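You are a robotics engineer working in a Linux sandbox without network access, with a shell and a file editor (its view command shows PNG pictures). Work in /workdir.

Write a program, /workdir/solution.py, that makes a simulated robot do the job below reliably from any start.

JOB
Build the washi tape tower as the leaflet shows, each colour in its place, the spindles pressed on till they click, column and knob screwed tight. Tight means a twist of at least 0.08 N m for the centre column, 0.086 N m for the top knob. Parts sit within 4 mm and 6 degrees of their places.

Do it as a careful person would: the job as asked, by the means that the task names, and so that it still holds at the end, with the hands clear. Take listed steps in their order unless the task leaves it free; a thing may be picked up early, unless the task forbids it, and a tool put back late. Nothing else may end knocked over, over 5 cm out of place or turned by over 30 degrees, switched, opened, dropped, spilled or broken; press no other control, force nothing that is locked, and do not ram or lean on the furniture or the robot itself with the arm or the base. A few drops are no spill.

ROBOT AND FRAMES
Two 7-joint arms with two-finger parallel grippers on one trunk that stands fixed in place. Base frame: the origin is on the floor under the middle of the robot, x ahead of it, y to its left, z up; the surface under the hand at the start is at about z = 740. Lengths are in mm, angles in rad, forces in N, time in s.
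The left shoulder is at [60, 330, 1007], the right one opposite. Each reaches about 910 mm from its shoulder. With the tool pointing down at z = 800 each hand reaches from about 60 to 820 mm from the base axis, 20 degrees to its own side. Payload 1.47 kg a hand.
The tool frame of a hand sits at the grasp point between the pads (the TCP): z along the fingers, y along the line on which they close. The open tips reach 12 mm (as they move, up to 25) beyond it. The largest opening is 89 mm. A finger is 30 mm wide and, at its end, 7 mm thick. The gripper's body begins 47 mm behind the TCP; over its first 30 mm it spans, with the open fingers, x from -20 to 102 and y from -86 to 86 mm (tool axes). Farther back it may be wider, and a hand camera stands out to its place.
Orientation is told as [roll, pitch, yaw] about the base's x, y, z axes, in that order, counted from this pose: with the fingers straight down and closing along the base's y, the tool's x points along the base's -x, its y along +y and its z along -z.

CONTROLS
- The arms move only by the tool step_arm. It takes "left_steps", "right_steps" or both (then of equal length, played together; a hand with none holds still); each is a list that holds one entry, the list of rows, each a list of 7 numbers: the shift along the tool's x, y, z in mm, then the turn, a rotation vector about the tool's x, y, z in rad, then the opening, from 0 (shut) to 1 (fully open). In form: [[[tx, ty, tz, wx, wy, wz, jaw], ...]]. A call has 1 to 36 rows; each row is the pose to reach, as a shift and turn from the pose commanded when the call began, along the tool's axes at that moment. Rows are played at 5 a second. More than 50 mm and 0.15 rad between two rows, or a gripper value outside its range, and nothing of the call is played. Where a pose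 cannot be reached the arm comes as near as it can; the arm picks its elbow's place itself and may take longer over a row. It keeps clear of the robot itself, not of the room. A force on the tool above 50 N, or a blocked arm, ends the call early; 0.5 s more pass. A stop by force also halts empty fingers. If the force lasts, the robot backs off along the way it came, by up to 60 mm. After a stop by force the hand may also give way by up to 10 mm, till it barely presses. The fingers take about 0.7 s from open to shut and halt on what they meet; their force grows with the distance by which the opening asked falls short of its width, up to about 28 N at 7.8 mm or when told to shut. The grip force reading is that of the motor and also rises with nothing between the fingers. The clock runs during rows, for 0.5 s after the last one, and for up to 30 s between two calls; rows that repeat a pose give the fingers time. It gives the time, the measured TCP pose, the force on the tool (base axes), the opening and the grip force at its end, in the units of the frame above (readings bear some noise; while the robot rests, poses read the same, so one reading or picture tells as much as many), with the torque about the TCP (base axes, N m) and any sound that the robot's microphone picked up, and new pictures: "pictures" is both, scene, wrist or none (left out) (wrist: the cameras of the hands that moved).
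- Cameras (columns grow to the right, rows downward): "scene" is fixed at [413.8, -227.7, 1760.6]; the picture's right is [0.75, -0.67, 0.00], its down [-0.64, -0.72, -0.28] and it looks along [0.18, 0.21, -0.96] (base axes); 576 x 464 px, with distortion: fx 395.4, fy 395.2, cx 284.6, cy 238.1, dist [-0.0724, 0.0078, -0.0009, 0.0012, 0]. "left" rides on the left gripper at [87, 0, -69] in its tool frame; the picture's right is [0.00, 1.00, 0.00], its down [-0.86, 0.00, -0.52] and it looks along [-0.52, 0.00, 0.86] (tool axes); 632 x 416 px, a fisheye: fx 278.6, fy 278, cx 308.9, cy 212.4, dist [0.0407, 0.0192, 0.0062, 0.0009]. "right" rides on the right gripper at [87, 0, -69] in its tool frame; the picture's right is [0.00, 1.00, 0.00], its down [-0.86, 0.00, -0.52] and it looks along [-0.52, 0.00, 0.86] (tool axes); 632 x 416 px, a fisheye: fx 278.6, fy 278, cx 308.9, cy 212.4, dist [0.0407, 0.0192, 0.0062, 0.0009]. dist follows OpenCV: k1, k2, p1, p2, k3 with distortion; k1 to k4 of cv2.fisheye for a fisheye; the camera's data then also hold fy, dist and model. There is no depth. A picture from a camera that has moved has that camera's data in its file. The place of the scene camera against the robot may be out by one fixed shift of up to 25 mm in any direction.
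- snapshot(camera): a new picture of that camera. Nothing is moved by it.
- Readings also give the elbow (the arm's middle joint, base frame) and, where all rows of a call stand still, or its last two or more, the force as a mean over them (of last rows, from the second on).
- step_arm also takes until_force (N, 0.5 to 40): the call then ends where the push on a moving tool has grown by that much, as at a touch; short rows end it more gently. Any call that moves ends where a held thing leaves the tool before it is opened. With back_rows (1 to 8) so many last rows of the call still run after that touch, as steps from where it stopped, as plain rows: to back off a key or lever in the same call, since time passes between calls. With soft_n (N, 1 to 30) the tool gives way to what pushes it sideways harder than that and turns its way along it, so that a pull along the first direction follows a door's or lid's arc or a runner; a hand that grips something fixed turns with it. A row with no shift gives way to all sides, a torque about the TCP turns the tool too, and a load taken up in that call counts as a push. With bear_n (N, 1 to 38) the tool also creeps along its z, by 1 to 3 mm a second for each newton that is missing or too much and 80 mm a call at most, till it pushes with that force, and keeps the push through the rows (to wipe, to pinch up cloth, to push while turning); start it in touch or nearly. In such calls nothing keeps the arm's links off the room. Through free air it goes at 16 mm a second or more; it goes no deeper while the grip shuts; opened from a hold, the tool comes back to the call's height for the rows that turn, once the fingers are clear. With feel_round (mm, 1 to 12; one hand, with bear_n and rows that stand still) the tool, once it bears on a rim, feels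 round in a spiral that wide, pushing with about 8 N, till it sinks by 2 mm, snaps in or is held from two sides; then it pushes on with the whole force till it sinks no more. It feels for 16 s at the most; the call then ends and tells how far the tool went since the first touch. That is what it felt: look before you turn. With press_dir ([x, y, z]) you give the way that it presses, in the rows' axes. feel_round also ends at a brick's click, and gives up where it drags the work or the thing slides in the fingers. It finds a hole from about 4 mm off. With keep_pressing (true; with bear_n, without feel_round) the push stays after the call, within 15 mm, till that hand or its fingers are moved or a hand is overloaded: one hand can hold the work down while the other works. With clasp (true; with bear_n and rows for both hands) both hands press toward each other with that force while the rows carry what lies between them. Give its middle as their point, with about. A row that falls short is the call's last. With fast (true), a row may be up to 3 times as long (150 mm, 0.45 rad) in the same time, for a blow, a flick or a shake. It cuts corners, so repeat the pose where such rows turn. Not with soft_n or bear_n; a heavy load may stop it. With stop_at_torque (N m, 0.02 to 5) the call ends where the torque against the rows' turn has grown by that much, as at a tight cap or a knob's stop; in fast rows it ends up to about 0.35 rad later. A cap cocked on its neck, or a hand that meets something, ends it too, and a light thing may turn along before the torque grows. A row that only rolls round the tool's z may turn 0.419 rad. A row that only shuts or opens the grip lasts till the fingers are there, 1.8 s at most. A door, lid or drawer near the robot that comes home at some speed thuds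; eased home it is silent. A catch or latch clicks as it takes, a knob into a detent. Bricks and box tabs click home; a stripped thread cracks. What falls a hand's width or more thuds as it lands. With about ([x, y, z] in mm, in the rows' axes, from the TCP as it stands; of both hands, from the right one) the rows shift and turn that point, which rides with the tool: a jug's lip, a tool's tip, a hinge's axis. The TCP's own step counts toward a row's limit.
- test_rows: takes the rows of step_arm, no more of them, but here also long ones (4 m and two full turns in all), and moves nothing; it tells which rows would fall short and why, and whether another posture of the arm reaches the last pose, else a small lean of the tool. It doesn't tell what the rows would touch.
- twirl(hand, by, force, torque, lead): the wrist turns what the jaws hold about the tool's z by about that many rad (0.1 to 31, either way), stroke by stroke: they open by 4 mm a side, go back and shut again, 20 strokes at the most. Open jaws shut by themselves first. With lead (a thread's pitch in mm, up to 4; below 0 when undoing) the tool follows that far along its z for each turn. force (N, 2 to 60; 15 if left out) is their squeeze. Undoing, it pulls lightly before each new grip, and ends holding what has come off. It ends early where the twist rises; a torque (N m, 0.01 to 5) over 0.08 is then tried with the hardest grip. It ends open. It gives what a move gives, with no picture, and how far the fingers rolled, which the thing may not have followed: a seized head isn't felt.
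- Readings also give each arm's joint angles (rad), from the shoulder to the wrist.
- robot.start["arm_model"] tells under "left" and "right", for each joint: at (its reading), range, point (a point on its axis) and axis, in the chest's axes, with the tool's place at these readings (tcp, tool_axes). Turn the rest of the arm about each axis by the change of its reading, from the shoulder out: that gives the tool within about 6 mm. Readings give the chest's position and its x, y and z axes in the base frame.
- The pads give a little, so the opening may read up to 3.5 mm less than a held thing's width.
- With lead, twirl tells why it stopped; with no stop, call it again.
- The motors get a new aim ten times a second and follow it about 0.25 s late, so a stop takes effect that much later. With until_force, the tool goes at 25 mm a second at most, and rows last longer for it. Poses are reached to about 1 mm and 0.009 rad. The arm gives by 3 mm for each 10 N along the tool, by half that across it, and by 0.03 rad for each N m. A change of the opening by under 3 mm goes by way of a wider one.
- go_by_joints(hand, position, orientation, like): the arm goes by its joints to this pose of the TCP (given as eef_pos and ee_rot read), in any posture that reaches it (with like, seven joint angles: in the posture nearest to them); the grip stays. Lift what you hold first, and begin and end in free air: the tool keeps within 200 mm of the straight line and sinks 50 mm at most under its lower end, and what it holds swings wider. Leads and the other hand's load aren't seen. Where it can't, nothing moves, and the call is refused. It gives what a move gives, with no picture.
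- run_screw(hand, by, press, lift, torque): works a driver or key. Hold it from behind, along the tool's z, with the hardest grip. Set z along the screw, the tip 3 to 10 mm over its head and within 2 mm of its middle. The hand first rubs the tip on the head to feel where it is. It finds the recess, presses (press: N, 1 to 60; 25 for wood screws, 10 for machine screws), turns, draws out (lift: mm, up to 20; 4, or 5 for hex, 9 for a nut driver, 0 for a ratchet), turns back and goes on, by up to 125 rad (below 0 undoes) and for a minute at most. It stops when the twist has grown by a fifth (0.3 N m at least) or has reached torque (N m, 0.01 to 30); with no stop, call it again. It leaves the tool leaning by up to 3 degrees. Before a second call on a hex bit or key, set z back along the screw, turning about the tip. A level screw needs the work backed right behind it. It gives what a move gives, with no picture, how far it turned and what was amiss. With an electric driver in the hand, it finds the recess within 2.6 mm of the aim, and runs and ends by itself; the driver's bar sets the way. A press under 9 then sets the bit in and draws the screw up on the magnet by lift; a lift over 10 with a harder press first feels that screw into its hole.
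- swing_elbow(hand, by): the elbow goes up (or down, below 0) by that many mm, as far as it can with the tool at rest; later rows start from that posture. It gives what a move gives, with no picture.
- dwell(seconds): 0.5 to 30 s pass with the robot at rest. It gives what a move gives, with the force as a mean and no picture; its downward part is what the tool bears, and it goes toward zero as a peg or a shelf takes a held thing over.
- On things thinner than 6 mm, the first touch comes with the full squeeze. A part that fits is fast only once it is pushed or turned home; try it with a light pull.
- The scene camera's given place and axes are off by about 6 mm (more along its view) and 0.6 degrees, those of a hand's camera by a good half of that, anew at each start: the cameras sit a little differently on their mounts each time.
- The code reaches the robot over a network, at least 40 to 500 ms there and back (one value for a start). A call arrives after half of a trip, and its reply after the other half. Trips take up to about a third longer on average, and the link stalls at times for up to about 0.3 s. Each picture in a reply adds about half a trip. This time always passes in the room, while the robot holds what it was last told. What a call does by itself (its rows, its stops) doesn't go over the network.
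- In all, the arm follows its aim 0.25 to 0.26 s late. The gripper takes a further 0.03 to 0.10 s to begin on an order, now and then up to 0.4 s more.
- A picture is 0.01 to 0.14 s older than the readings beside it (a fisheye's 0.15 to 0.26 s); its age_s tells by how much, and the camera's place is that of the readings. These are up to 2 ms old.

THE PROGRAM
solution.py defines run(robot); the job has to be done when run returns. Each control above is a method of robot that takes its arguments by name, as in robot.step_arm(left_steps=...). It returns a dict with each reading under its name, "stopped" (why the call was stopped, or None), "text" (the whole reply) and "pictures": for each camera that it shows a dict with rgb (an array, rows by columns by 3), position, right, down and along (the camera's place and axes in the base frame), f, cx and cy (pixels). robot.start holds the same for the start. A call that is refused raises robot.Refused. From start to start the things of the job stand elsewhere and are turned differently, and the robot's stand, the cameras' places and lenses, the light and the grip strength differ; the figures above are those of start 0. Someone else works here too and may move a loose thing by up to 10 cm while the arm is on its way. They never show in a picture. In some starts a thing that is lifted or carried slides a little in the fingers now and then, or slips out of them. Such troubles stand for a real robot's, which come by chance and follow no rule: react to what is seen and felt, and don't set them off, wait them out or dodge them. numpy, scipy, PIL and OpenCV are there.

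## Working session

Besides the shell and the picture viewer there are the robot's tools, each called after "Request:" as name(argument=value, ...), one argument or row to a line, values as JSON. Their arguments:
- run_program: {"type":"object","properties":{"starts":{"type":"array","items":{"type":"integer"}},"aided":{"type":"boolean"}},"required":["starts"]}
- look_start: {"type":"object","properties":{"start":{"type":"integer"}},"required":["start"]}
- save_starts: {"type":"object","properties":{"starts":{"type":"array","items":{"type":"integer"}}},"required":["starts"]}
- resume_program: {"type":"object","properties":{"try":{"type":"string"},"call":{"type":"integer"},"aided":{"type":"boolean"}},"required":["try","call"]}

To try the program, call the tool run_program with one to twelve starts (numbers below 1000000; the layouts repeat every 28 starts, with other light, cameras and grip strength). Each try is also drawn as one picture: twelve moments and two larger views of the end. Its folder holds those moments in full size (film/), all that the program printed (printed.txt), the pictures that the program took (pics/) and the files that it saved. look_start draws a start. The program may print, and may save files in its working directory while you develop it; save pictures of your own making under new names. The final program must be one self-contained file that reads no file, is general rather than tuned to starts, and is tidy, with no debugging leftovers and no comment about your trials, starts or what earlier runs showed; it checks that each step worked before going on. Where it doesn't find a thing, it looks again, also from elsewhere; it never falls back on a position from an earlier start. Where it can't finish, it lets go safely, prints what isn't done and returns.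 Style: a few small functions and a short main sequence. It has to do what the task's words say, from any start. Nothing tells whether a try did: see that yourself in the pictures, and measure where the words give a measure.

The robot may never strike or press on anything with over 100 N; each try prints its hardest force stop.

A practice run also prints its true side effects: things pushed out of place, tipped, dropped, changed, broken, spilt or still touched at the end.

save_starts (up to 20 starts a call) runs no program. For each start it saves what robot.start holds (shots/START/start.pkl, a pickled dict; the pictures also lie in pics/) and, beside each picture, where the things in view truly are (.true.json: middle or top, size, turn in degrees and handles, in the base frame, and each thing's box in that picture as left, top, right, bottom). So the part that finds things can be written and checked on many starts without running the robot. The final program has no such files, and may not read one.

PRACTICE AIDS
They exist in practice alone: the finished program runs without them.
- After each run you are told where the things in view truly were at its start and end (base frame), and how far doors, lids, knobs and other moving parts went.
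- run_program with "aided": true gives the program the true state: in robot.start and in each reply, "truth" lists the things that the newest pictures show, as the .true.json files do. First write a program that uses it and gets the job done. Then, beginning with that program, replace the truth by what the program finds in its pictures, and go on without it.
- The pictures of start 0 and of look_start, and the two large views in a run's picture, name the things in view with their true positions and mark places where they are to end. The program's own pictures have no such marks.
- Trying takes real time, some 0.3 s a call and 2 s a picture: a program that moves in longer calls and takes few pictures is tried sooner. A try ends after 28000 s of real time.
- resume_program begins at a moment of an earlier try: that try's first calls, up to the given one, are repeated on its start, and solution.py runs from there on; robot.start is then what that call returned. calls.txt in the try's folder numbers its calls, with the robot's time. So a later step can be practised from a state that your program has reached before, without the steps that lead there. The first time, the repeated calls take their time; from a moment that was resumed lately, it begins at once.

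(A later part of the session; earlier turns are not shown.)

Request:
run_program(
  starts=[1,2,4,5,6,8,9,10,12,19,23,24],
  aided=true,
)

```text
start 1: the program ran to its end; ended at 113 s after 31 calls; force stops 0; side effects: pressed on wallx- with the arm or base; picture: runs/014_start1/film.png
truly, at the start (base frame, mm): tower base middle [632.0, 11.0, 767.0], turned -90.0 degrees; new washi roll middle [829.0, 343.0, 747.0], turned -152.0 degrees; new washi roll middle [666.0, 135.0, 756.0], turned -159.0 degrees; new washi roll middle [560.0, 264.0, 756.0], turned 169.0 degrees; new washi roll middle [635.0, 361.0, 747.0], turned -12.0 degrees; new washi roll middle [399.0, -103.0, 747.0], turned 4.0 degrees; new washi roll middle [765.0, 25.0, 756.0], turned -51.0 degrees; new washi roll middle [389.0, 149.0, 747.0], turned -178.0 degrees; new washi roll middle [455.0, 34.0, 754.0], turned 164.0 degrees; new washi roll middle [454.0, 225.0, 754.0], turned 155.0 degrees; three-armed crown middle [669.0, -243.0, 753.0], turned -54.0 degrees; brass collar middle [448.0, 91.0, 744.0], turned 88.0 degrees; centre column middle [779.0, -239.0, 790.0], turned -170.0 degrees; tape spindle middle [373.0, -165.0, 774.0], turned -94.0 degrees; tape spindle middle [542.0, -335.0, 774.0], turned 136.0 degrees; tape spindle middle [428.0, -146.0, 754.0], turned 89.0 degrees
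truly, at the end (base frame, mm): tower base middle [632.0, 11.0, 767.0], turned -90.0 degrees; new washi roll middle [829.0, 343.0, 747.0], turned -152.0 degrees; new washi roll middle [666.0, 135.0, 756.0], turned -159.0 degrees; new washi roll middle [560.0, 264.0, 756.0], turned 169.0 degrees; new washi roll middle [635.0, 361.0, 747.0], turned -12.0 degrees; new washi roll middle [399.0, -103.0, 747.0], turned 4.0 degrees; new washi roll middle [765.0, 25.0, 756.0], turned -51.0 degrees; new washi roll middle [389.0, 149.0, 747.0], turned -178.0 degrees; new washi roll middle [455.0, 34.0, 754.0], turned 164.0 degrees; new washi roll middle [454.0, 225.0, 754.0], turned 155.0 degrees; three-armed crown middle [669.0, -243.0, 753.0], turned -54.0 degrees; brass collar middle [448.0, 91.0, 744.0], turned 88.0 degrees; centre column middle [779.0, -239.0, 790.0], turned -170.0 degrees; tape spindle middle [373.0, -165.0, 774.0], turned -94.0 degrees; tape spindle middle [542.0, -335.0, 774.0], turned 136.0 degrees; tape spindle middle [428.0, -146.0, 754.0], turned 89.0 degrees
knob [479. -94.]

start 2: the program ran to its end; ended at 118 s after 30 calls; force stops 0; side effects: none; picture: runs/014_start2/film.png
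truly, at the start (base frame, mm): tower base middle [624.0, -86.0, 767.0], turned 2.0 degrees; new washi roll middle [765.0, -82.0, 756.0], turned 116.0 degrees; new washi roll middle [661.0, 284.0, 747.0], turned -90.0 degrees; new washi roll middle [481.0, 185.0, 756.0], turned -10.0 degrees; new washi roll middle [742.0, 240.0, 756.0], turned 76.0 degrees; new washi roll middle [555.0, 327.0, 747.0], turned 56.0 degrees; new washi roll middle [641.0, 86.0, 756.0], turned 30.0 degrees; new washi roll middle [746.0, 8.0, 756.0], turned -2.0 degrees; new washi roll middle [486.0, -109.0, 756.0], turned 12.0 degrees; new washi roll middle [365.0, 63.0, 747.0], turned 154.0 degrees; three-armed crown middle [685.0, -244.0, 753.0], turned -90.0 degrees; brass collar middle [455.0, -288.0, 750.0], turned -45.0 degrees; centre column middle [535.0, -276.0, 790.0], turned 90.0 degrees; tape spindle middle [468.0, -378.0, 774.0], turned -98.0 degrees; tape spindle middle [468.0, -227.0, 782.0], turned -89.0 degrees; tape spindle middle [410.0, -106.0, 774.0], turned -150.0 degrees
truly, at the end (base frame, mm): tower base middle [624.0, -86.0, 767.0], turned 2.0 degrees; new washi roll middle [765.0, -82.0, 756.0], turned 116.0 degrees; new washi roll middle [661.0, 284.0, 747.0], turned -90.0 degrees; new washi roll middle [481.0, 185.0, 756.0], turned -10.0 degrees; new washi roll middle [742.0, 240.0, 756.0], turned 76.0 degrees; new washi roll middle [555.0, 327.0, 747.0], turned 56.0 degrees; new washi roll middle [641.0, 86.0, 756.0], turned 30.0 degrees; new washi roll middle [746.0, 8.0, 756.0], turned -2.0 degrees; new washi roll middle [486.0, -109.0, 756.0], turned 12.0 degrees; new washi roll middle [365.0, 63.0, 747.0], turned 154.0 degrees; three-armed crown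 middle [685.0, -244.0, 753.0], turned -90.0 degrees; brass collar middle [455.0, -288.0, 750.0], turned -45.0 degrees; centre column middle [535.0, -276.0, 790.0], turned 90.0 degrees; tape spindle middle [468.0, -378.0, 774.0], turned -98.0 degrees; tape spindle middle [468.0, -227.0, 782.0], turned -89.0 degrees; tape spindle middle [410.0, -106.0, 774.0], turned -150.0 degrees
knob [ 655. -349.]

start 4: the program ran to its end; ended at 120 s after 31 calls; force stops 0; side effects: none; picture: runs/014_start4/film.png
truly, at the start (base frame, mm): tower base middle [632.0, -39.0, 767.0], turned -90.0 degrees; new washi roll middle [554.0, -165.0, 756.0], turned -24.0 degrees; new washi roll middle [615.0, 156.0, 756.0], turned 104.0 degrees; new washi roll middle [551.0, 226.0, 756.0], turned 162.0 degrees; new washi roll middle [799.0, 239.0, 752.0], turned 162.0 degrees; new washi roll middle [721.0, 227.0, 756.0], turned 147.0 degrees; new washi roll middle [732.0, 146.0, 756.0], turned 90.0 degrees; new washi roll middle [409.0, 14.0, 747.0], turned -147.0 degrees; new washi roll middle [448.0, 241.0, 753.0], turned -137.0 degrees; new washi roll middle [515.0, 95.0, 756.0], turned -38.0 degrees; three-armed crown middle [726.0, -236.0, 753.0], turned -15.0 degrees; brass collar middle [539.0, -386.0, 744.0], turned 163.0 degrees; centre column middle [417.0, -139.0, 781.0], turned -9.0 degrees; tape spindle middle [672.0, -331.0, 782.0], turned 27.0 degrees; tape spindle middle [626.0, -244.0, 782.0], turned 174.0 degrees; tape spindle middle [596.0, 85.0, 782.0], turned -133.0 degrees
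truly, at the end (base frame, mm): tower base middle [632.0, -39.0, 767.0], turned -90.0 degrees; new washi roll middle [554.0, -165.0, 756.0], turned -24.0 degrees; new washi roll middle [615.0, 156.0, 756.0], turned 104.0 degrees; new washi roll middle [551.0, 226.0, 756.0], turned 162.0 degrees; new washi roll middle [799.0, 239.0, 752.0], turned 162.0 degrees; new washi roll middle [721.0, 227.0, 756.0], turned 147.0 degrees; new washi roll middle [732.0, 146.0, 756.0], turned 90.0 degrees; new washi roll middle [409.0, 14.0, 747.0], turned -147.0 degrees; new washi roll middle [448.0, 241.0, 753.0], turned -137.0 degrees; new washi roll middle [515.0, 95.0, 756.0], turned -38.0 degrees; three-armed crown middle [726.0, -236.0, 753.0], turned -15.0 degrees; brass collar middle [539.0, -386.0, 744.0], turned 163.0 degrees; centre column middle [417.0, -139.0, 781.0], turned -9.0 degrees; tape spindle middle [672.0, -331.0, 782.0], turned 27.0 degrees; tape spindle middle [626.0, -244.0, 782.0], turned 174.0 degrees; tape spindle middle [596.0, 85.0, 782.0], turned -133.0 degrees
knob [ 857. -163.]

start 5: the program ran to its end; ended at 109 s after 30 calls; force stops 0; side effects: none; picture: runs/014_start5/film.png
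truly, at the start (base frame, mm): tower base middle [632.0, -139.0, 767.0], turned -90.0 degrees; new washi roll middle [500.0, 175.0, 752.0], turned -30.0 degrees; new washi roll middle [732.0, -27.0, 756.0], turned 90.0 degrees; new washi roll middle [508.0, -142.0, 756.0], turned 2.0 degrees; new washi roll middle [666.0, 115.0, 756.0], turned -76.0 degrees; new washi roll middle [309.0, 6.0, 747.0], turned -40.0 degrees; new washi roll middle [391.0, 34.0, 747.0], turned 78.0 degrees; new washi roll middle [496.0, 77.0, 756.0], turned 33.0 degrees; new washi roll middle [423.0, -58.0, 747.0], turned -138.0 degrees; new washi roll middle [821.0, 200.0, 747.0], turned -69.0 degrees; three-armed crown middle [648.0, -438.0, 753.0], turned 106.0 degrees; brass collar middle [517.0, -45.0, 753.0], turned 1.0 degrees; centre column middle [364.0, -263.0, 781.0], turned -160.0 degrees; tape spindle middle [530.0, -424.0, 782.0], turned 69.0 degrees; tape spindle middle [407.0, -353.0, 754.0], turned 92.0 degrees; tape spindle middle [414.0, -246.0, 754.0], turned -97.0 degrees
truly, at the end (base frame, mm): tower base middle [632.0, -139.0, 767.0], turned -90.0 degrees; new washi roll middle [500.0, 175.0, 752.0], turned -30.0 degrees; new washi roll middle [732.0, -27.0, 756.0], turned 90.0 degrees; new washi roll middle [508.0, -142.0, 756.0], turned 2.0 degrees; new washi roll middle [666.0, 115.0, 756.0], turned -76.0 degrees; new washi roll middle [309.0, 6.0, 747.0], turned -40.0 degrees; new washi roll middle [391.0, 34.0, 747.0], turned 78.0 degrees; new washi roll middle [496.0, 77.0, 756.0], turned 33.0 degrees; new washi roll middle [423.0, -58.0, 747.0], turned -138.0 degrees; new washi roll middle [821.0, 200.0, 747.0], turned -69.0 degrees; three-armed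 crown middle [648.0, -438.0, 753.0], turned 106.0 degrees; brass collar middle [517.0, -45.0, 753.0], turned 1.0 degrees; centre column middle [364.0, -263.0, 781.0], turned -160.0 degrees; tape spindle middle [530.0, -424.0, 782.0], turned 69.0 degrees; tape spindle middle [407.0, -353.0, 754.0], turned 92.0 degrees; tape spindle middle [414.0, -246.0, 754.0], turned -97.0 degrees
knob [643. -12.]

start 6: the program ran to its end; ended at 121 s after 30 calls; force stops 0; side effects: none; picture: runs/014_start6/film.png
truly, at the start (base frame, mm): tower base middle [632.0, 11.0, 767.0], turned -90.0 degrees; new washi roll middle [621.0, 263.0, 756.0], turned 8.0 degrees; new washi roll middle [526.0, 254.0, 756.0], turned 180.0 degrees; new washi roll middle [471.0, 167.0, 756.0], turned 52.0 degrees; new washi roll middle [851.0, 254.0, 747.0], turned -68.0 degrees; new washi roll middle [610.0, 400.0, 747.0], turned -160.0 degrees; new washi roll middle [762.0, 126.0, 756.0], turned -39.0 degrees; new washi roll middle [520.0, 371.0, 747.0], turned 85.0 degrees; new washi roll middle [446.0, -187.0, 753.0], turned -103.0 degrees; new washi roll middle [699.0, 288.0, 756.0], turned 121.0 degrees; three-armed crown middle [729.0, -237.0, 753.0], turned -166.0 degrees; brass collar middle [668.0, 165.0, 753.0], turned -56.0 degrees; centre column middle [553.0, -193.0, 790.0], turned 163.0 degrees; tape spindle middle [550.0, -355.0, 774.0], turned 128.0 degrees; tape spindle middle [412.0, -3.0, 774.0], turned 34.0 degrees; tape spindle middle [467.0, 53.0, 782.0], turned 76.0 degrees
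truly, at the end (base frame, mm): tower base middle [632.0, 11.0, 767.0], turned -90.0 degrees; new washi roll middle [621.0, 263.0, 756.0], turned 8.0 degrees; new washi roll middle [526.0, 254.0, 756.0], turned 180.0 degrees; new washi roll middle [471.0, 167.0, 756.0], turned 52.0 degrees; new washi roll middle [851.0, 254.0, 747.0], turned -68.0 degrees; new washi roll middle [610.0, 400.0, 747.0], turned -160.0 degrees; new washi roll middle [762.0, 126.0, 756.0], turned -39.0 degrees; new washi roll middle [520.0, 371.0, 747.0], turned 85.0 degrees; new washi roll middle [446.0, -187.0, 753.0], turned -103.0 degrees; new washi roll middle [699.0, 288.0, 756.0], turned 121.0 degrees; three-armed crown middle [729.0, -237.0, 753.0], turned -166.0 degrees; brass collar middle [668.0, 165.0, 753.0], turned -56.0 degrees; centre column middle [553.0, -193.0, 790.0], turned 163.0 degrees; tape spindle middle [550.0, -355.0, 774.0], turned 128.0 degrees; tape spindle middle [412.0, -3.0, 774.0], turned 34.0 degrees; tape spindle middle [467.0, 53.0, 782.0], turned 76.0 degrees
knob [811.  57.]

start 8: the program ran to its end; ended at 112 s after 32 calls; force stops 0; side effects: none; picture: runs/014_start8/film.png
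truly, at the start (base frame, mm): tower base middle [632.0, -139.0, 767.0], turned -90.0 degrees; new washi roll middle [579.0, 163.0, 755.0], turned 139.0 degrees; new washi roll middle [530.0, -267.0, 756.0], turned -146.0 degrees; new washi roll middle [707.0, 60.0, 756.0], turned 6.0 degrees; new washi roll middle [803.0, 246.0, 747.0], turned 135.0 degrees; new washi roll middle [400.0, 95.0, 747.0], turned -49.0 degrees; new washi roll middle [572.0, 237.0, 747.0], turned 49.0 degrees; new washi roll middle [599.0, 77.0, 756.0], turned -141.0 degrees; new washi roll middle [457.0, -19.0, 755.0], turned 139.0 degrees; new washi roll middle [694.0, 224.0, 747.0], turned 121.0 degrees; three-armed crown middle [382.0, -343.0, 744.0], turned -90.0 degrees; brass collar middle [586.0, -260.0, 753.0], turned -6.0 degrees; centre column middle [679.0, -320.0, 790.0], turned -135.0 degrees; tape spindle middle [415.0, -125.0, 774.0], turned 129.0 degrees; tape spindle middle [520.0, -335.0, 782.0], turned -170.0 degrees; tape spindle middle [440.0, -179.0, 774.0], turned -18.0 degrees
truly, at the end (base frame, mm): tower base middle [632.0, -139.0, 767.0], turned -90.0 degrees; new washi roll middle [579.0, 163.0, 755.0], turned 139.0 degrees; new washi roll middle [530.0, -267.0, 756.0], turned -146.0 degrees; new washi roll middle [707.0, 60.0, 756.0], turned 6.0 degrees; new washi roll middle [803.0, 246.0, 747.0], turned 135.0 degrees; new washi roll middle [400.0, 95.0, 747.0], turned -49.0 degrees; new washi roll middle [572.0, 237.0, 747.0], turned 49.0 degrees; new washi roll middle [599.0, 77.0, 756.0], turned -141.0 degrees; new washi roll middle [457.0, -19.0, 755.0], turned 139.0 degrees; new washi roll middle [694.0, 224.0, 747.0], turned 121.0 degrees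; three-armed crown middle [382.0, -343.0, 744.0], turned -90.0 degrees; brass collar middle [586.0, -260.0, 753.0], turned -6.0 degrees; centre column middle [679.0, -320.0, 790.0], turned -135.0 degrees; tape spindle middle [415.0, -125.0, 774.0], turned 129.0 degrees; tape spindle middle [520.0, -335.0, 782.0], turned -170.0 degrees; tape spindle middle [440.0, -179.0, 774.0], turned -18.0 degrees
knob [566. -13.]

start 9: the program ran to its end; ended at 104 s after 30 calls; force stops 0; side effects: none; picture: runs/014_start9/film.png
truly, at the start (base frame, mm): tower base middle [682.0, 11.0, 767.0], turned -90.0 degrees; new washi roll middle [739.0, 364.0, 747.0], turned -117.0 degrees; new washi roll middle [887.0, 322.0, 747.0], turned 124.0 degrees; new washi roll middle [471.0, -15.0, 747.0], turned 170.0 degrees; new washi roll middle [597.0, 371.0, 747.0], turned -37.0 degrees; new washi roll middle [485.0, 204.0, 747.0], turned -133.0 degrees; new washi roll middle [567.0, 260.0, 756.0], turned 167.0 degrees; new washi roll middle [638.0, 179.0, 756.0], turned -27.0 degrees; new washi roll middle [500.0, 76.0, 753.0], turned -7.0 degrees; new washi roll middle [707.0, 194.0, 756.0], turned 84.0 degrees; three-armed crown middle [779.0, -218.0, 753.0], turned 77.0 degrees; brass collar middle [632.0, -368.0, 744.0], turned -160.0 degrees; centre column middle [674.0, -231.0, 790.0], turned -79.0 degrees; tape spindle middle [437.0, -133.0, 774.0], turned -105.0 degrees; tape spindle middle [744.0, -103.0, 782.0], turned -27.0 degrees; tape spindle middle [520.0, -242.0, 782.0], turned 142.0 degrees
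truly, at the end (base frame, mm): tower base middle [682.0, 11.0, 767.0], turned -90.0 degrees; new washi roll middle [739.0, 364.0, 747.0], turned -117.0 degrees; new washi roll middle [887.0, 322.0, 747.0], turned 124.0 degrees; new washi roll middle [471.0, -15.0, 747.0], turned 170.0 degrees; new washi roll middle [597.0, 371.0, 747.0], turned -37.0 degrees; new washi roll middle [485.0, 204.0, 747.0], turned -133.0 degrees; new washi roll middle [567.0, 260.0, 756.0], turned 167.0 degrees; new washi roll middle [638.0, 179.0, 756.0], turned -27.0 degrees; new washi roll middle [500.0, 76.0, 753.0], turned -7.0 degrees; new washi roll middle [707.0, 194.0, 756.0], turned 84.0 degrees; three-armed crown middle [779.0, -218.0, 753.0], turned 77.0 degrees; brass collar middle [632.0, -368.0, 744.0], turned -160.0 degrees; centre column middle [674.0, -231.0, 790.0], turned -79.0 degrees; tape spindle middle [437.0, -133.0, 774.0], turned -105.0 degrees; tape spindle middle [744.0, -103.0, 782.0], turned -27.0 degrees; tape spindle middle [520.0, -242.0, 782.0], turned 142.0 degrees
knob [ 667. -339.]

start 10: the program ran to its end; ended at 111 s after 30 calls; force stops 0; side effects: none; picture: runs/014_start10/film.png
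truly, at the start (base frame, mm): tower base middle [638.0, -47.0, 767.0], turned 87.0 degrees; new washi roll middle [698.0, 270.0, 747.0], turned 108.0 degrees; new washi roll middle [824.0, -22.0, 756.0], turned -18.0 degrees; new washi roll middle [758.0, 100.0, 756.0], turned -21.0 degrees; new washi roll middle [797.0, 195.0, 756.0], turned 130.0 degrees; new washi roll middle [552.0, 95.0, 756.0], turned -79.0 degrees; new washi roll middle [632.0, 164.0, 756.0], turned -48.0 degrees; new washi roll middle [491.0, -20.0, 752.0], turned 172.0 degrees; new washi roll middle [471.0, 209.0, 747.0], turned -101.0 degrees; new washi roll middle [627.0, 268.0, 747.0], turned -102.0 degrees; three-armed crown middle [782.0, -295.0, 753.0], turned 21.0 degrees; brass collar middle [618.0, 94.0, 753.0], turned 29.0 degrees; centre column middle [567.0, -438.0, 749.0], turned 178.0 degrees; tape spindle middle [412.0, -231.0, 774.0], turned -165.0 degrees; tape spindle middle [473.0, -148.0, 754.0], turned -88.0 degrees; tape spindle middle [519.0, -337.0, 782.0], turned -13.0 degrees
truly, at the end (base frame, mm): tower base middle [638.0, -47.0, 767.0], turned 87.0 degrees; new washi roll middle [698.0, 270.0, 747.0], turned 108.0 degrees; new washi roll middle [824.0, -22.0, 756.0], turned -18.0 degrees; new washi roll middle [758.0, 100.0, 756.0], turned -21.0 degrees; new washi roll middle [797.0, 195.0, 756.0], turned 130.0 degrees; new washi roll middle [552.0, 95.0, 756.0], turned -79.0 degrees; new washi roll middle [632.0, 164.0, 756.0], turned -48.0 degrees; new washi roll middle [491.0, -20.0, 752.0], turned 172.0 degrees; new washi roll middle [471.0, 209.0, 747.0], turned -101.0 degrees; new washi roll middle [627.0, 268.0, 747.0], turned -102.0 degrees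; three-armed crown middle [782.0, -295.0, 753.0], turned 21.0 degrees; brass collar middle [618.0, 94.0, 753.0], turned 29.0 degrees; centre column middle [567.0, -438.0, 749.0], turned 178.0 degrees; tape spindle middle [412.0, -231.0, 774.0], turned -165.0 degrees; tape spindle middle [473.0, -148.0, 754.0], turned -88.0 degrees; tape spindle middle [519.0, -337.0, 782.0], turned -13.0 degrees
knob [ 641. -438.]

start 12: the program ran to its end; ended at 116 s after 32 calls; force stops 0; side effects: none; picture: runs/014_start12/film.png
truly, at the start (base frame, mm): tower base middle [650.0, 98.0, 767.0], turned 93.0 degrees; new washi roll middle [666.0, 267.0, 756.0], turned -24.0 degrees; new washi roll middle [701.0, 441.0, 747.0], turned -70.0 degrees; new washi roll middle [492.0, 414.0, 747.0], turned 100.0 degrees; new washi roll middle [744.0, 363.0, 755.0], turned -159.0 degrees; new washi roll middle [371.0, 193.0, 747.0], turned -24.0 degrees; new washi roll middle [510.0, 341.0, 756.0], turned -43.0 degrees; new washi roll middle [431.0, -78.0, 747.0], turned -163.0 degrees; new washi roll middle [519.0, 149.0, 756.0], turned -61.0 degrees; new washi roll middle [411.0, 87.0, 747.0], turned -138.0 degrees; three-armed crown middle [685.0, -144.0, 753.0], turned -90.0 degrees; brass collar middle [694.0, -49.0, 753.0], turned -10.0 degrees; centre column middle [779.0, -179.0, 790.0], turned 48.0 degrees; tape spindle middle [570.0, -105.0, 782.0], turned 176.0 degrees; tape spindle middle [735.0, -231.0, 782.0], turned -162.0 degrees; tape spindle middle [499.0, 49.0, 782.0], turned 140.0 degrees
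truly, at the end (base frame, mm): tower base middle [650.0, 98.0, 767.0], turned 93.0 degrees; new washi roll middle [666.0, 267.0, 756.0], turned -24.0 degrees; new washi roll middle [701.0, 441.0, 747.0], turned -70.0 degrees; new washi roll middle [492.0, 414.0, 747.0], turned 100.0 degrees; new washi roll middle [744.0, 363.0, 755.0], turned -159.0 degrees; new washi roll middle [371.0, 193.0, 747.0], turned -24.0 degrees; new washi roll middle [510.0, 341.0, 756.0], turned -43.0 degrees; new washi roll middle [431.0, -78.0, 747.0], turned -163.0 degrees; new washi roll middle [519.0, 149.0, 756.0], turned -61.0 degrees; new washi roll middle [411.0, 87.0, 747.0], turned -138.0 degrees; three-armed crown middle [685.0, -144.0, 753.0], turned -90.0 degrees; brass collar middle [694.0, -49.0, 753.0], turned -10.0 degrees; centre column middle [779.0, -179.0, 790.0], turned 48.0 degrees; tape spindle middle [570.0, -105.0, 782.0], turned 176.0 degrees; tape spindle middle [735.0, -231.0, 782.0], turned -162.0 degrees; tape spindle middle [499.0, 49.0, 782.0], turned 140.0 degrees
knob [865. -96.]

start 19: the program ran to its end; ended at 109 s after 31 calls; force stops 0; side effects: none; picture: runs/014_start19/film.png
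truly, at the start (base frame, mm): tower base middle [626.0, 44.0, 767.0], turned -85.0 degrees; new washi roll middle [559.0, 195.0, 756.0], turned -24.0 degrees; new washi roll middle [485.0, 430.0, 747.0], turned -45.0 degrees; new washi roll middle [446.0, 343.0, 753.0], turned -67.0 degrees; new washi roll middle [755.0, 181.0, 756.0], turned -35.0 degrees; new washi roll middle [463.0, 173.0, 756.0], turned -69.0 degrees; new washi roll middle [687.0, 256.0, 756.0], turned -115.0 degrees; new washi roll middle [471.0, 10.0, 756.0], turned -165.0 degrees; new washi roll middle [465.0, 244.0, 756.0], turned 63.0 degrees; new washi roll middle [648.0, 364.0, 754.0], turned 99.0 degrees; three-armed crown middle [596.0, -151.0, 753.0], turned 172.0 degrees; brass collar middle [639.0, 180.0, 753.0], turned -105.0 degrees; centre column middle [773.0, 32.0, 790.0], turned -38.0 degrees; tape spindle middle [409.0, 38.0, 774.0], turned -161.0 degrees; tape spindle middle [409.0, -44.0, 774.0], turned -165.0 degrees; tape spindle middle [339.0, -114.0, 774.0], turned -4.0 degrees
truly, at the end (base frame, mm): tower base middle [626.0, 44.0, 767.0], turned -85.0 degrees; new washi roll middle [559.0, 195.0, 756.0], turned -24.0 degrees; new washi roll middle [485.0, 430.0, 747.0], turned -45.0 degrees; new washi roll middle [446.0, 343.0, 753.0], turned -67.0 degrees; new washi roll middle [755.0, 181.0, 756.0], turned -35.0 degrees; new washi roll middle [463.0, 173.0, 756.0], turned -69.0 degrees; new washi roll middle [687.0, 256.0, 756.0], turned -115.0 degrees; new washi roll middle [471.0, 10.0, 756.0], turned -165.0 degrees; new washi roll middle [465.0, 244.0, 756.0], turned 63.0 degrees; new washi roll middle [648.0, 364.0, 754.0], turned 99.0 degrees; three-armed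 crown middle [596.0, -151.0, 753.0], turned 172.0 degrees; brass collar middle [639.0, 180.0, 753.0], turned -105.0 degrees; centre column middle [773.0, 32.0, 790.0], turned -38.0 degrees; tape spindle middle [409.0, 38.0, 774.0], turned -161.0 degrees; tape spindle middle [409.0, -44.0, 774.0], turned -165.0 degrees; tape spindle middle [339.0, -114.0, 774.0], turned -4.0 degrees
knob [ 749. -115.]

start 23: the program ran to its end; ended at 105 s after 30 calls; force stops 0; side effects: none; picture: runs/014_start23/film.png
truly, at the start (base frame, mm): tower base middle [632.0, -39.0, 767.0], turned -90.0 degrees; new washi roll middle [605.0, 195.0, 756.0], turned -163.0 degrees; new washi roll middle [530.0, -182.0, 756.0], turned -144.0 degrees; new washi roll middle [709.0, 311.0, 747.0], turned -28.0 degrees; new washi roll middle [800.0, 214.0, 752.0], turned -179.0 degrees; new washi roll middle [322.0, 167.0, 747.0], turned 23.0 degrees; new washi roll middle [566.0, 282.0, 747.0], turned -99.0 degrees; new washi roll middle [393.0, 92.0, 747.0], turned 74.0 degrees; new washi roll middle [505.0, -280.0, 756.0], turned 120.0 degrees; new washi roll middle [510.0, -42.0, 756.0], turned -87.0 degrees; three-armed crown middle [553.0, -410.0, 744.0], turned 83.0 degrees; brass collar middle [414.0, -91.0, 744.0], turned 64.0 degrees; centre column middle [698.0, -332.0, 790.0], turned -38.0 degrees; tape spindle middle [447.0, -217.0, 774.0], turned 139.0 degrees; tape spindle middle [430.0, -38.0, 774.0], turned 144.0 degrees; tape spindle middle [419.0, -152.0, 754.0], turned 91.0 degrees
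truly, at the end (base frame, mm): tower base middle [632.0, -39.0, 767.0], turned -90.0 degrees; new washi roll middle [605.0, 195.0, 756.0], turned -163.0 degrees; new washi roll middle [530.0, -182.0, 756.0], turned -144.0 degrees; new washi roll middle [709.0, 311.0, 747.0], turned -28.0 degrees; new washi roll middle [800.0, 214.0, 752.0], turned -179.0 degrees; new washi roll middle [322.0, 167.0, 747.0], turned 23.0 degrees; new washi roll middle [566.0, 282.0, 747.0], turned -99.0 degrees; new washi roll middle [393.0, 92.0, 747.0], turned 74.0 degrees; new washi roll middle [505.0, -280.0, 756.0], turned 120.0 degrees; new washi roll middle [510.0, -42.0, 756.0], turned -87.0 degrees; three-armed crown middle [553.0, -410.0, 744.0], turned 83.0 degrees; brass collar middle [414.0, -91.0, 744.0], turned 64.0 degrees; centre column middle [698.0, -332.0, 790.0], turned -38.0 degrees; tape spindle middle [447.0, -217.0, 774.0], turned 139.0 degrees; tape spindle middle [430.0, -38.0, 774.0], turned 144.0 degrees; tape spindle middle [419.0, -152.0, 754.0], turned 91.0 degrees
knob [ 792. -105.]

start 24: the program ran to its end; ended at 123 s after 31 calls; force stops 0; side effects: none; picture: runs/014_start24/film.png
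truly, at the start (base frame, mm): tower base middle [682.0, 61.0, 767.0], turned -90.0 degrees; new washi roll middle [637.0, 375.0, 752.0], turned -85.0 degrees; new washi roll middle [817.0, 157.0, 756.0], turned -82.0 degrees; new washi roll middle [517.0, 375.0, 752.0], turned 63.0 degrees; new washi roll middle [847.0, 411.0, 747.0], turned -86.0 degrees; new washi roll middle [616.0, 223.0, 756.0], turned -118.0 degrees; new washi roll middle [757.0, 179.0, 756.0], turned 180.0 degrees; new washi roll middle [517.0, 265.0, 756.0], turned 164.0 degrees; new washi roll middle [542.0, -118.0, 756.0], turned -49.0 degrees; new washi roll middle [736.0, 429.0, 747.0], turned 66.0 degrees; three-armed crown middle [755.0, -307.0, 744.0], turned 62.0 degrees; brass collar middle [538.0, 147.0, 753.0], turned 169.0 degrees; centre column middle [794.0, 74.0, 790.0], turned 166.0 degrees; tape spindle middle [660.0, -61.0, 782.0], turned 112.0 degrees; tape spindle middle [613.0, -151.0, 782.0], turned 0.0 degrees; tape spindle middle [465.0, 52.0, 774.0], turned 126.0 degrees
truly, at the end (base frame, mm): tower base middle [682.0, 61.0, 767.0], turned -90.0 degrees; new washi roll middle [637.0, 375.0, 752.0], turned -85.0 degrees; new washi roll middle [817.0, 157.0, 756.0], turned -82.0 degrees; new washi roll middle [517.0, 375.0, 752.0], turned 63.0 degrees; new washi roll middle [847.0, 411.0, 747.0], turned -86.0 degrees; new washi roll middle [616.0, 223.0, 756.0], turned -118.0 degrees; new washi roll middle [757.0, 179.0, 756.0], turned 180.0 degrees; new washi roll middle [517.0, 265.0, 756.0], turned 164.0 degrees; new washi roll middle [542.0, -118.0, 756.0], turned -49.0 degrees; new washi roll middle [736.0, 429.0, 747.0], turned 66.0 degrees; three-armed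 crown middle [755.0, -307.0, 744.0], turned 62.0 degrees; brass collar middle [538.0, 147.0, 753.0], turned 169.0 degrees; centre column middle [794.0, 74.0, 790.0], turned 166.0 degrees; tape spindle middle [660.0, -61.0, 782.0], turned 112.0 degrees; tape spindle middle [613.0, -151.0, 782.0], turned 0.0 degrees; tape spindle middle [465.0, 52.0, 774.0], turned 126.0 degrees
knob [540. -46.]
```

```bash
cd /workdir; cat runs/014*/printed.txt | cut -c1-250
```

```text
knob [479. -94.]
knob [ 641. -438.]
knob [865. -96.]
knob [ 749. -115.]
knob [ 655. -349.]
knob [ 792. -105.]
knob [540. -46.]
knob [ 857. -163.]
knob [643. -12.]
knob [811.  57.]
knob [566. -13.]
knob [ 667. -339.]
```

```bash
cd /workdir && ls -la && ls src runs view | head -100
```

```text
total 72
drwxr-xr-x  8 agent agent  4096 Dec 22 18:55 .
drwxr-xr-x 22 root  root   4096 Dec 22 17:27 ..
-rw-r--r--  1 agent agent  1621 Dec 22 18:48 cam.py
-rw-r--r--  1 agent agent  4377 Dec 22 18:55 collect.py
-rw-r--r--  1 agent agent   668 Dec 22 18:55 data.py
-rw-r--r--  1 agent agent  2257 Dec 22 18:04 lib_base.py
drwxr-xr-x  2 agent agent  4096 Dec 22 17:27 pics
drwxr-xr-x 26 agent agent  4096 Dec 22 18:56 runs
-rw-r--r--  1 agent agent   634 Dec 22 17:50 sheet.py
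drwxr-xr-x 30 agent agent  4096 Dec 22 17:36 shots
-rw-r--r--  1 agent agent 10656 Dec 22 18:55 solution.py
drwxr-xr-x  2 agent agent  4096 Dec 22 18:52 src
drwxr-xr-x  3 agent agent  4096 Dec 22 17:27 start0
drwxr-xr-x  2 agent agent  4096 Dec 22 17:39 view
runs:
003_start0
004_start0
005_start0
006_start0
007_start0
008_start0
009_start0
010_start0
011_start0
012_start0
013_start21
013_start4
014_start1
014_start10
014_start12
014_start19
014_start2
014_start23
014_start24
014_start4
014_start5
014_start6
014_start8
014_start9

src:
00_head.py
10_geometry.py
20_hand.py

view:
a.png
b.png
s0.png
scenes.png
```

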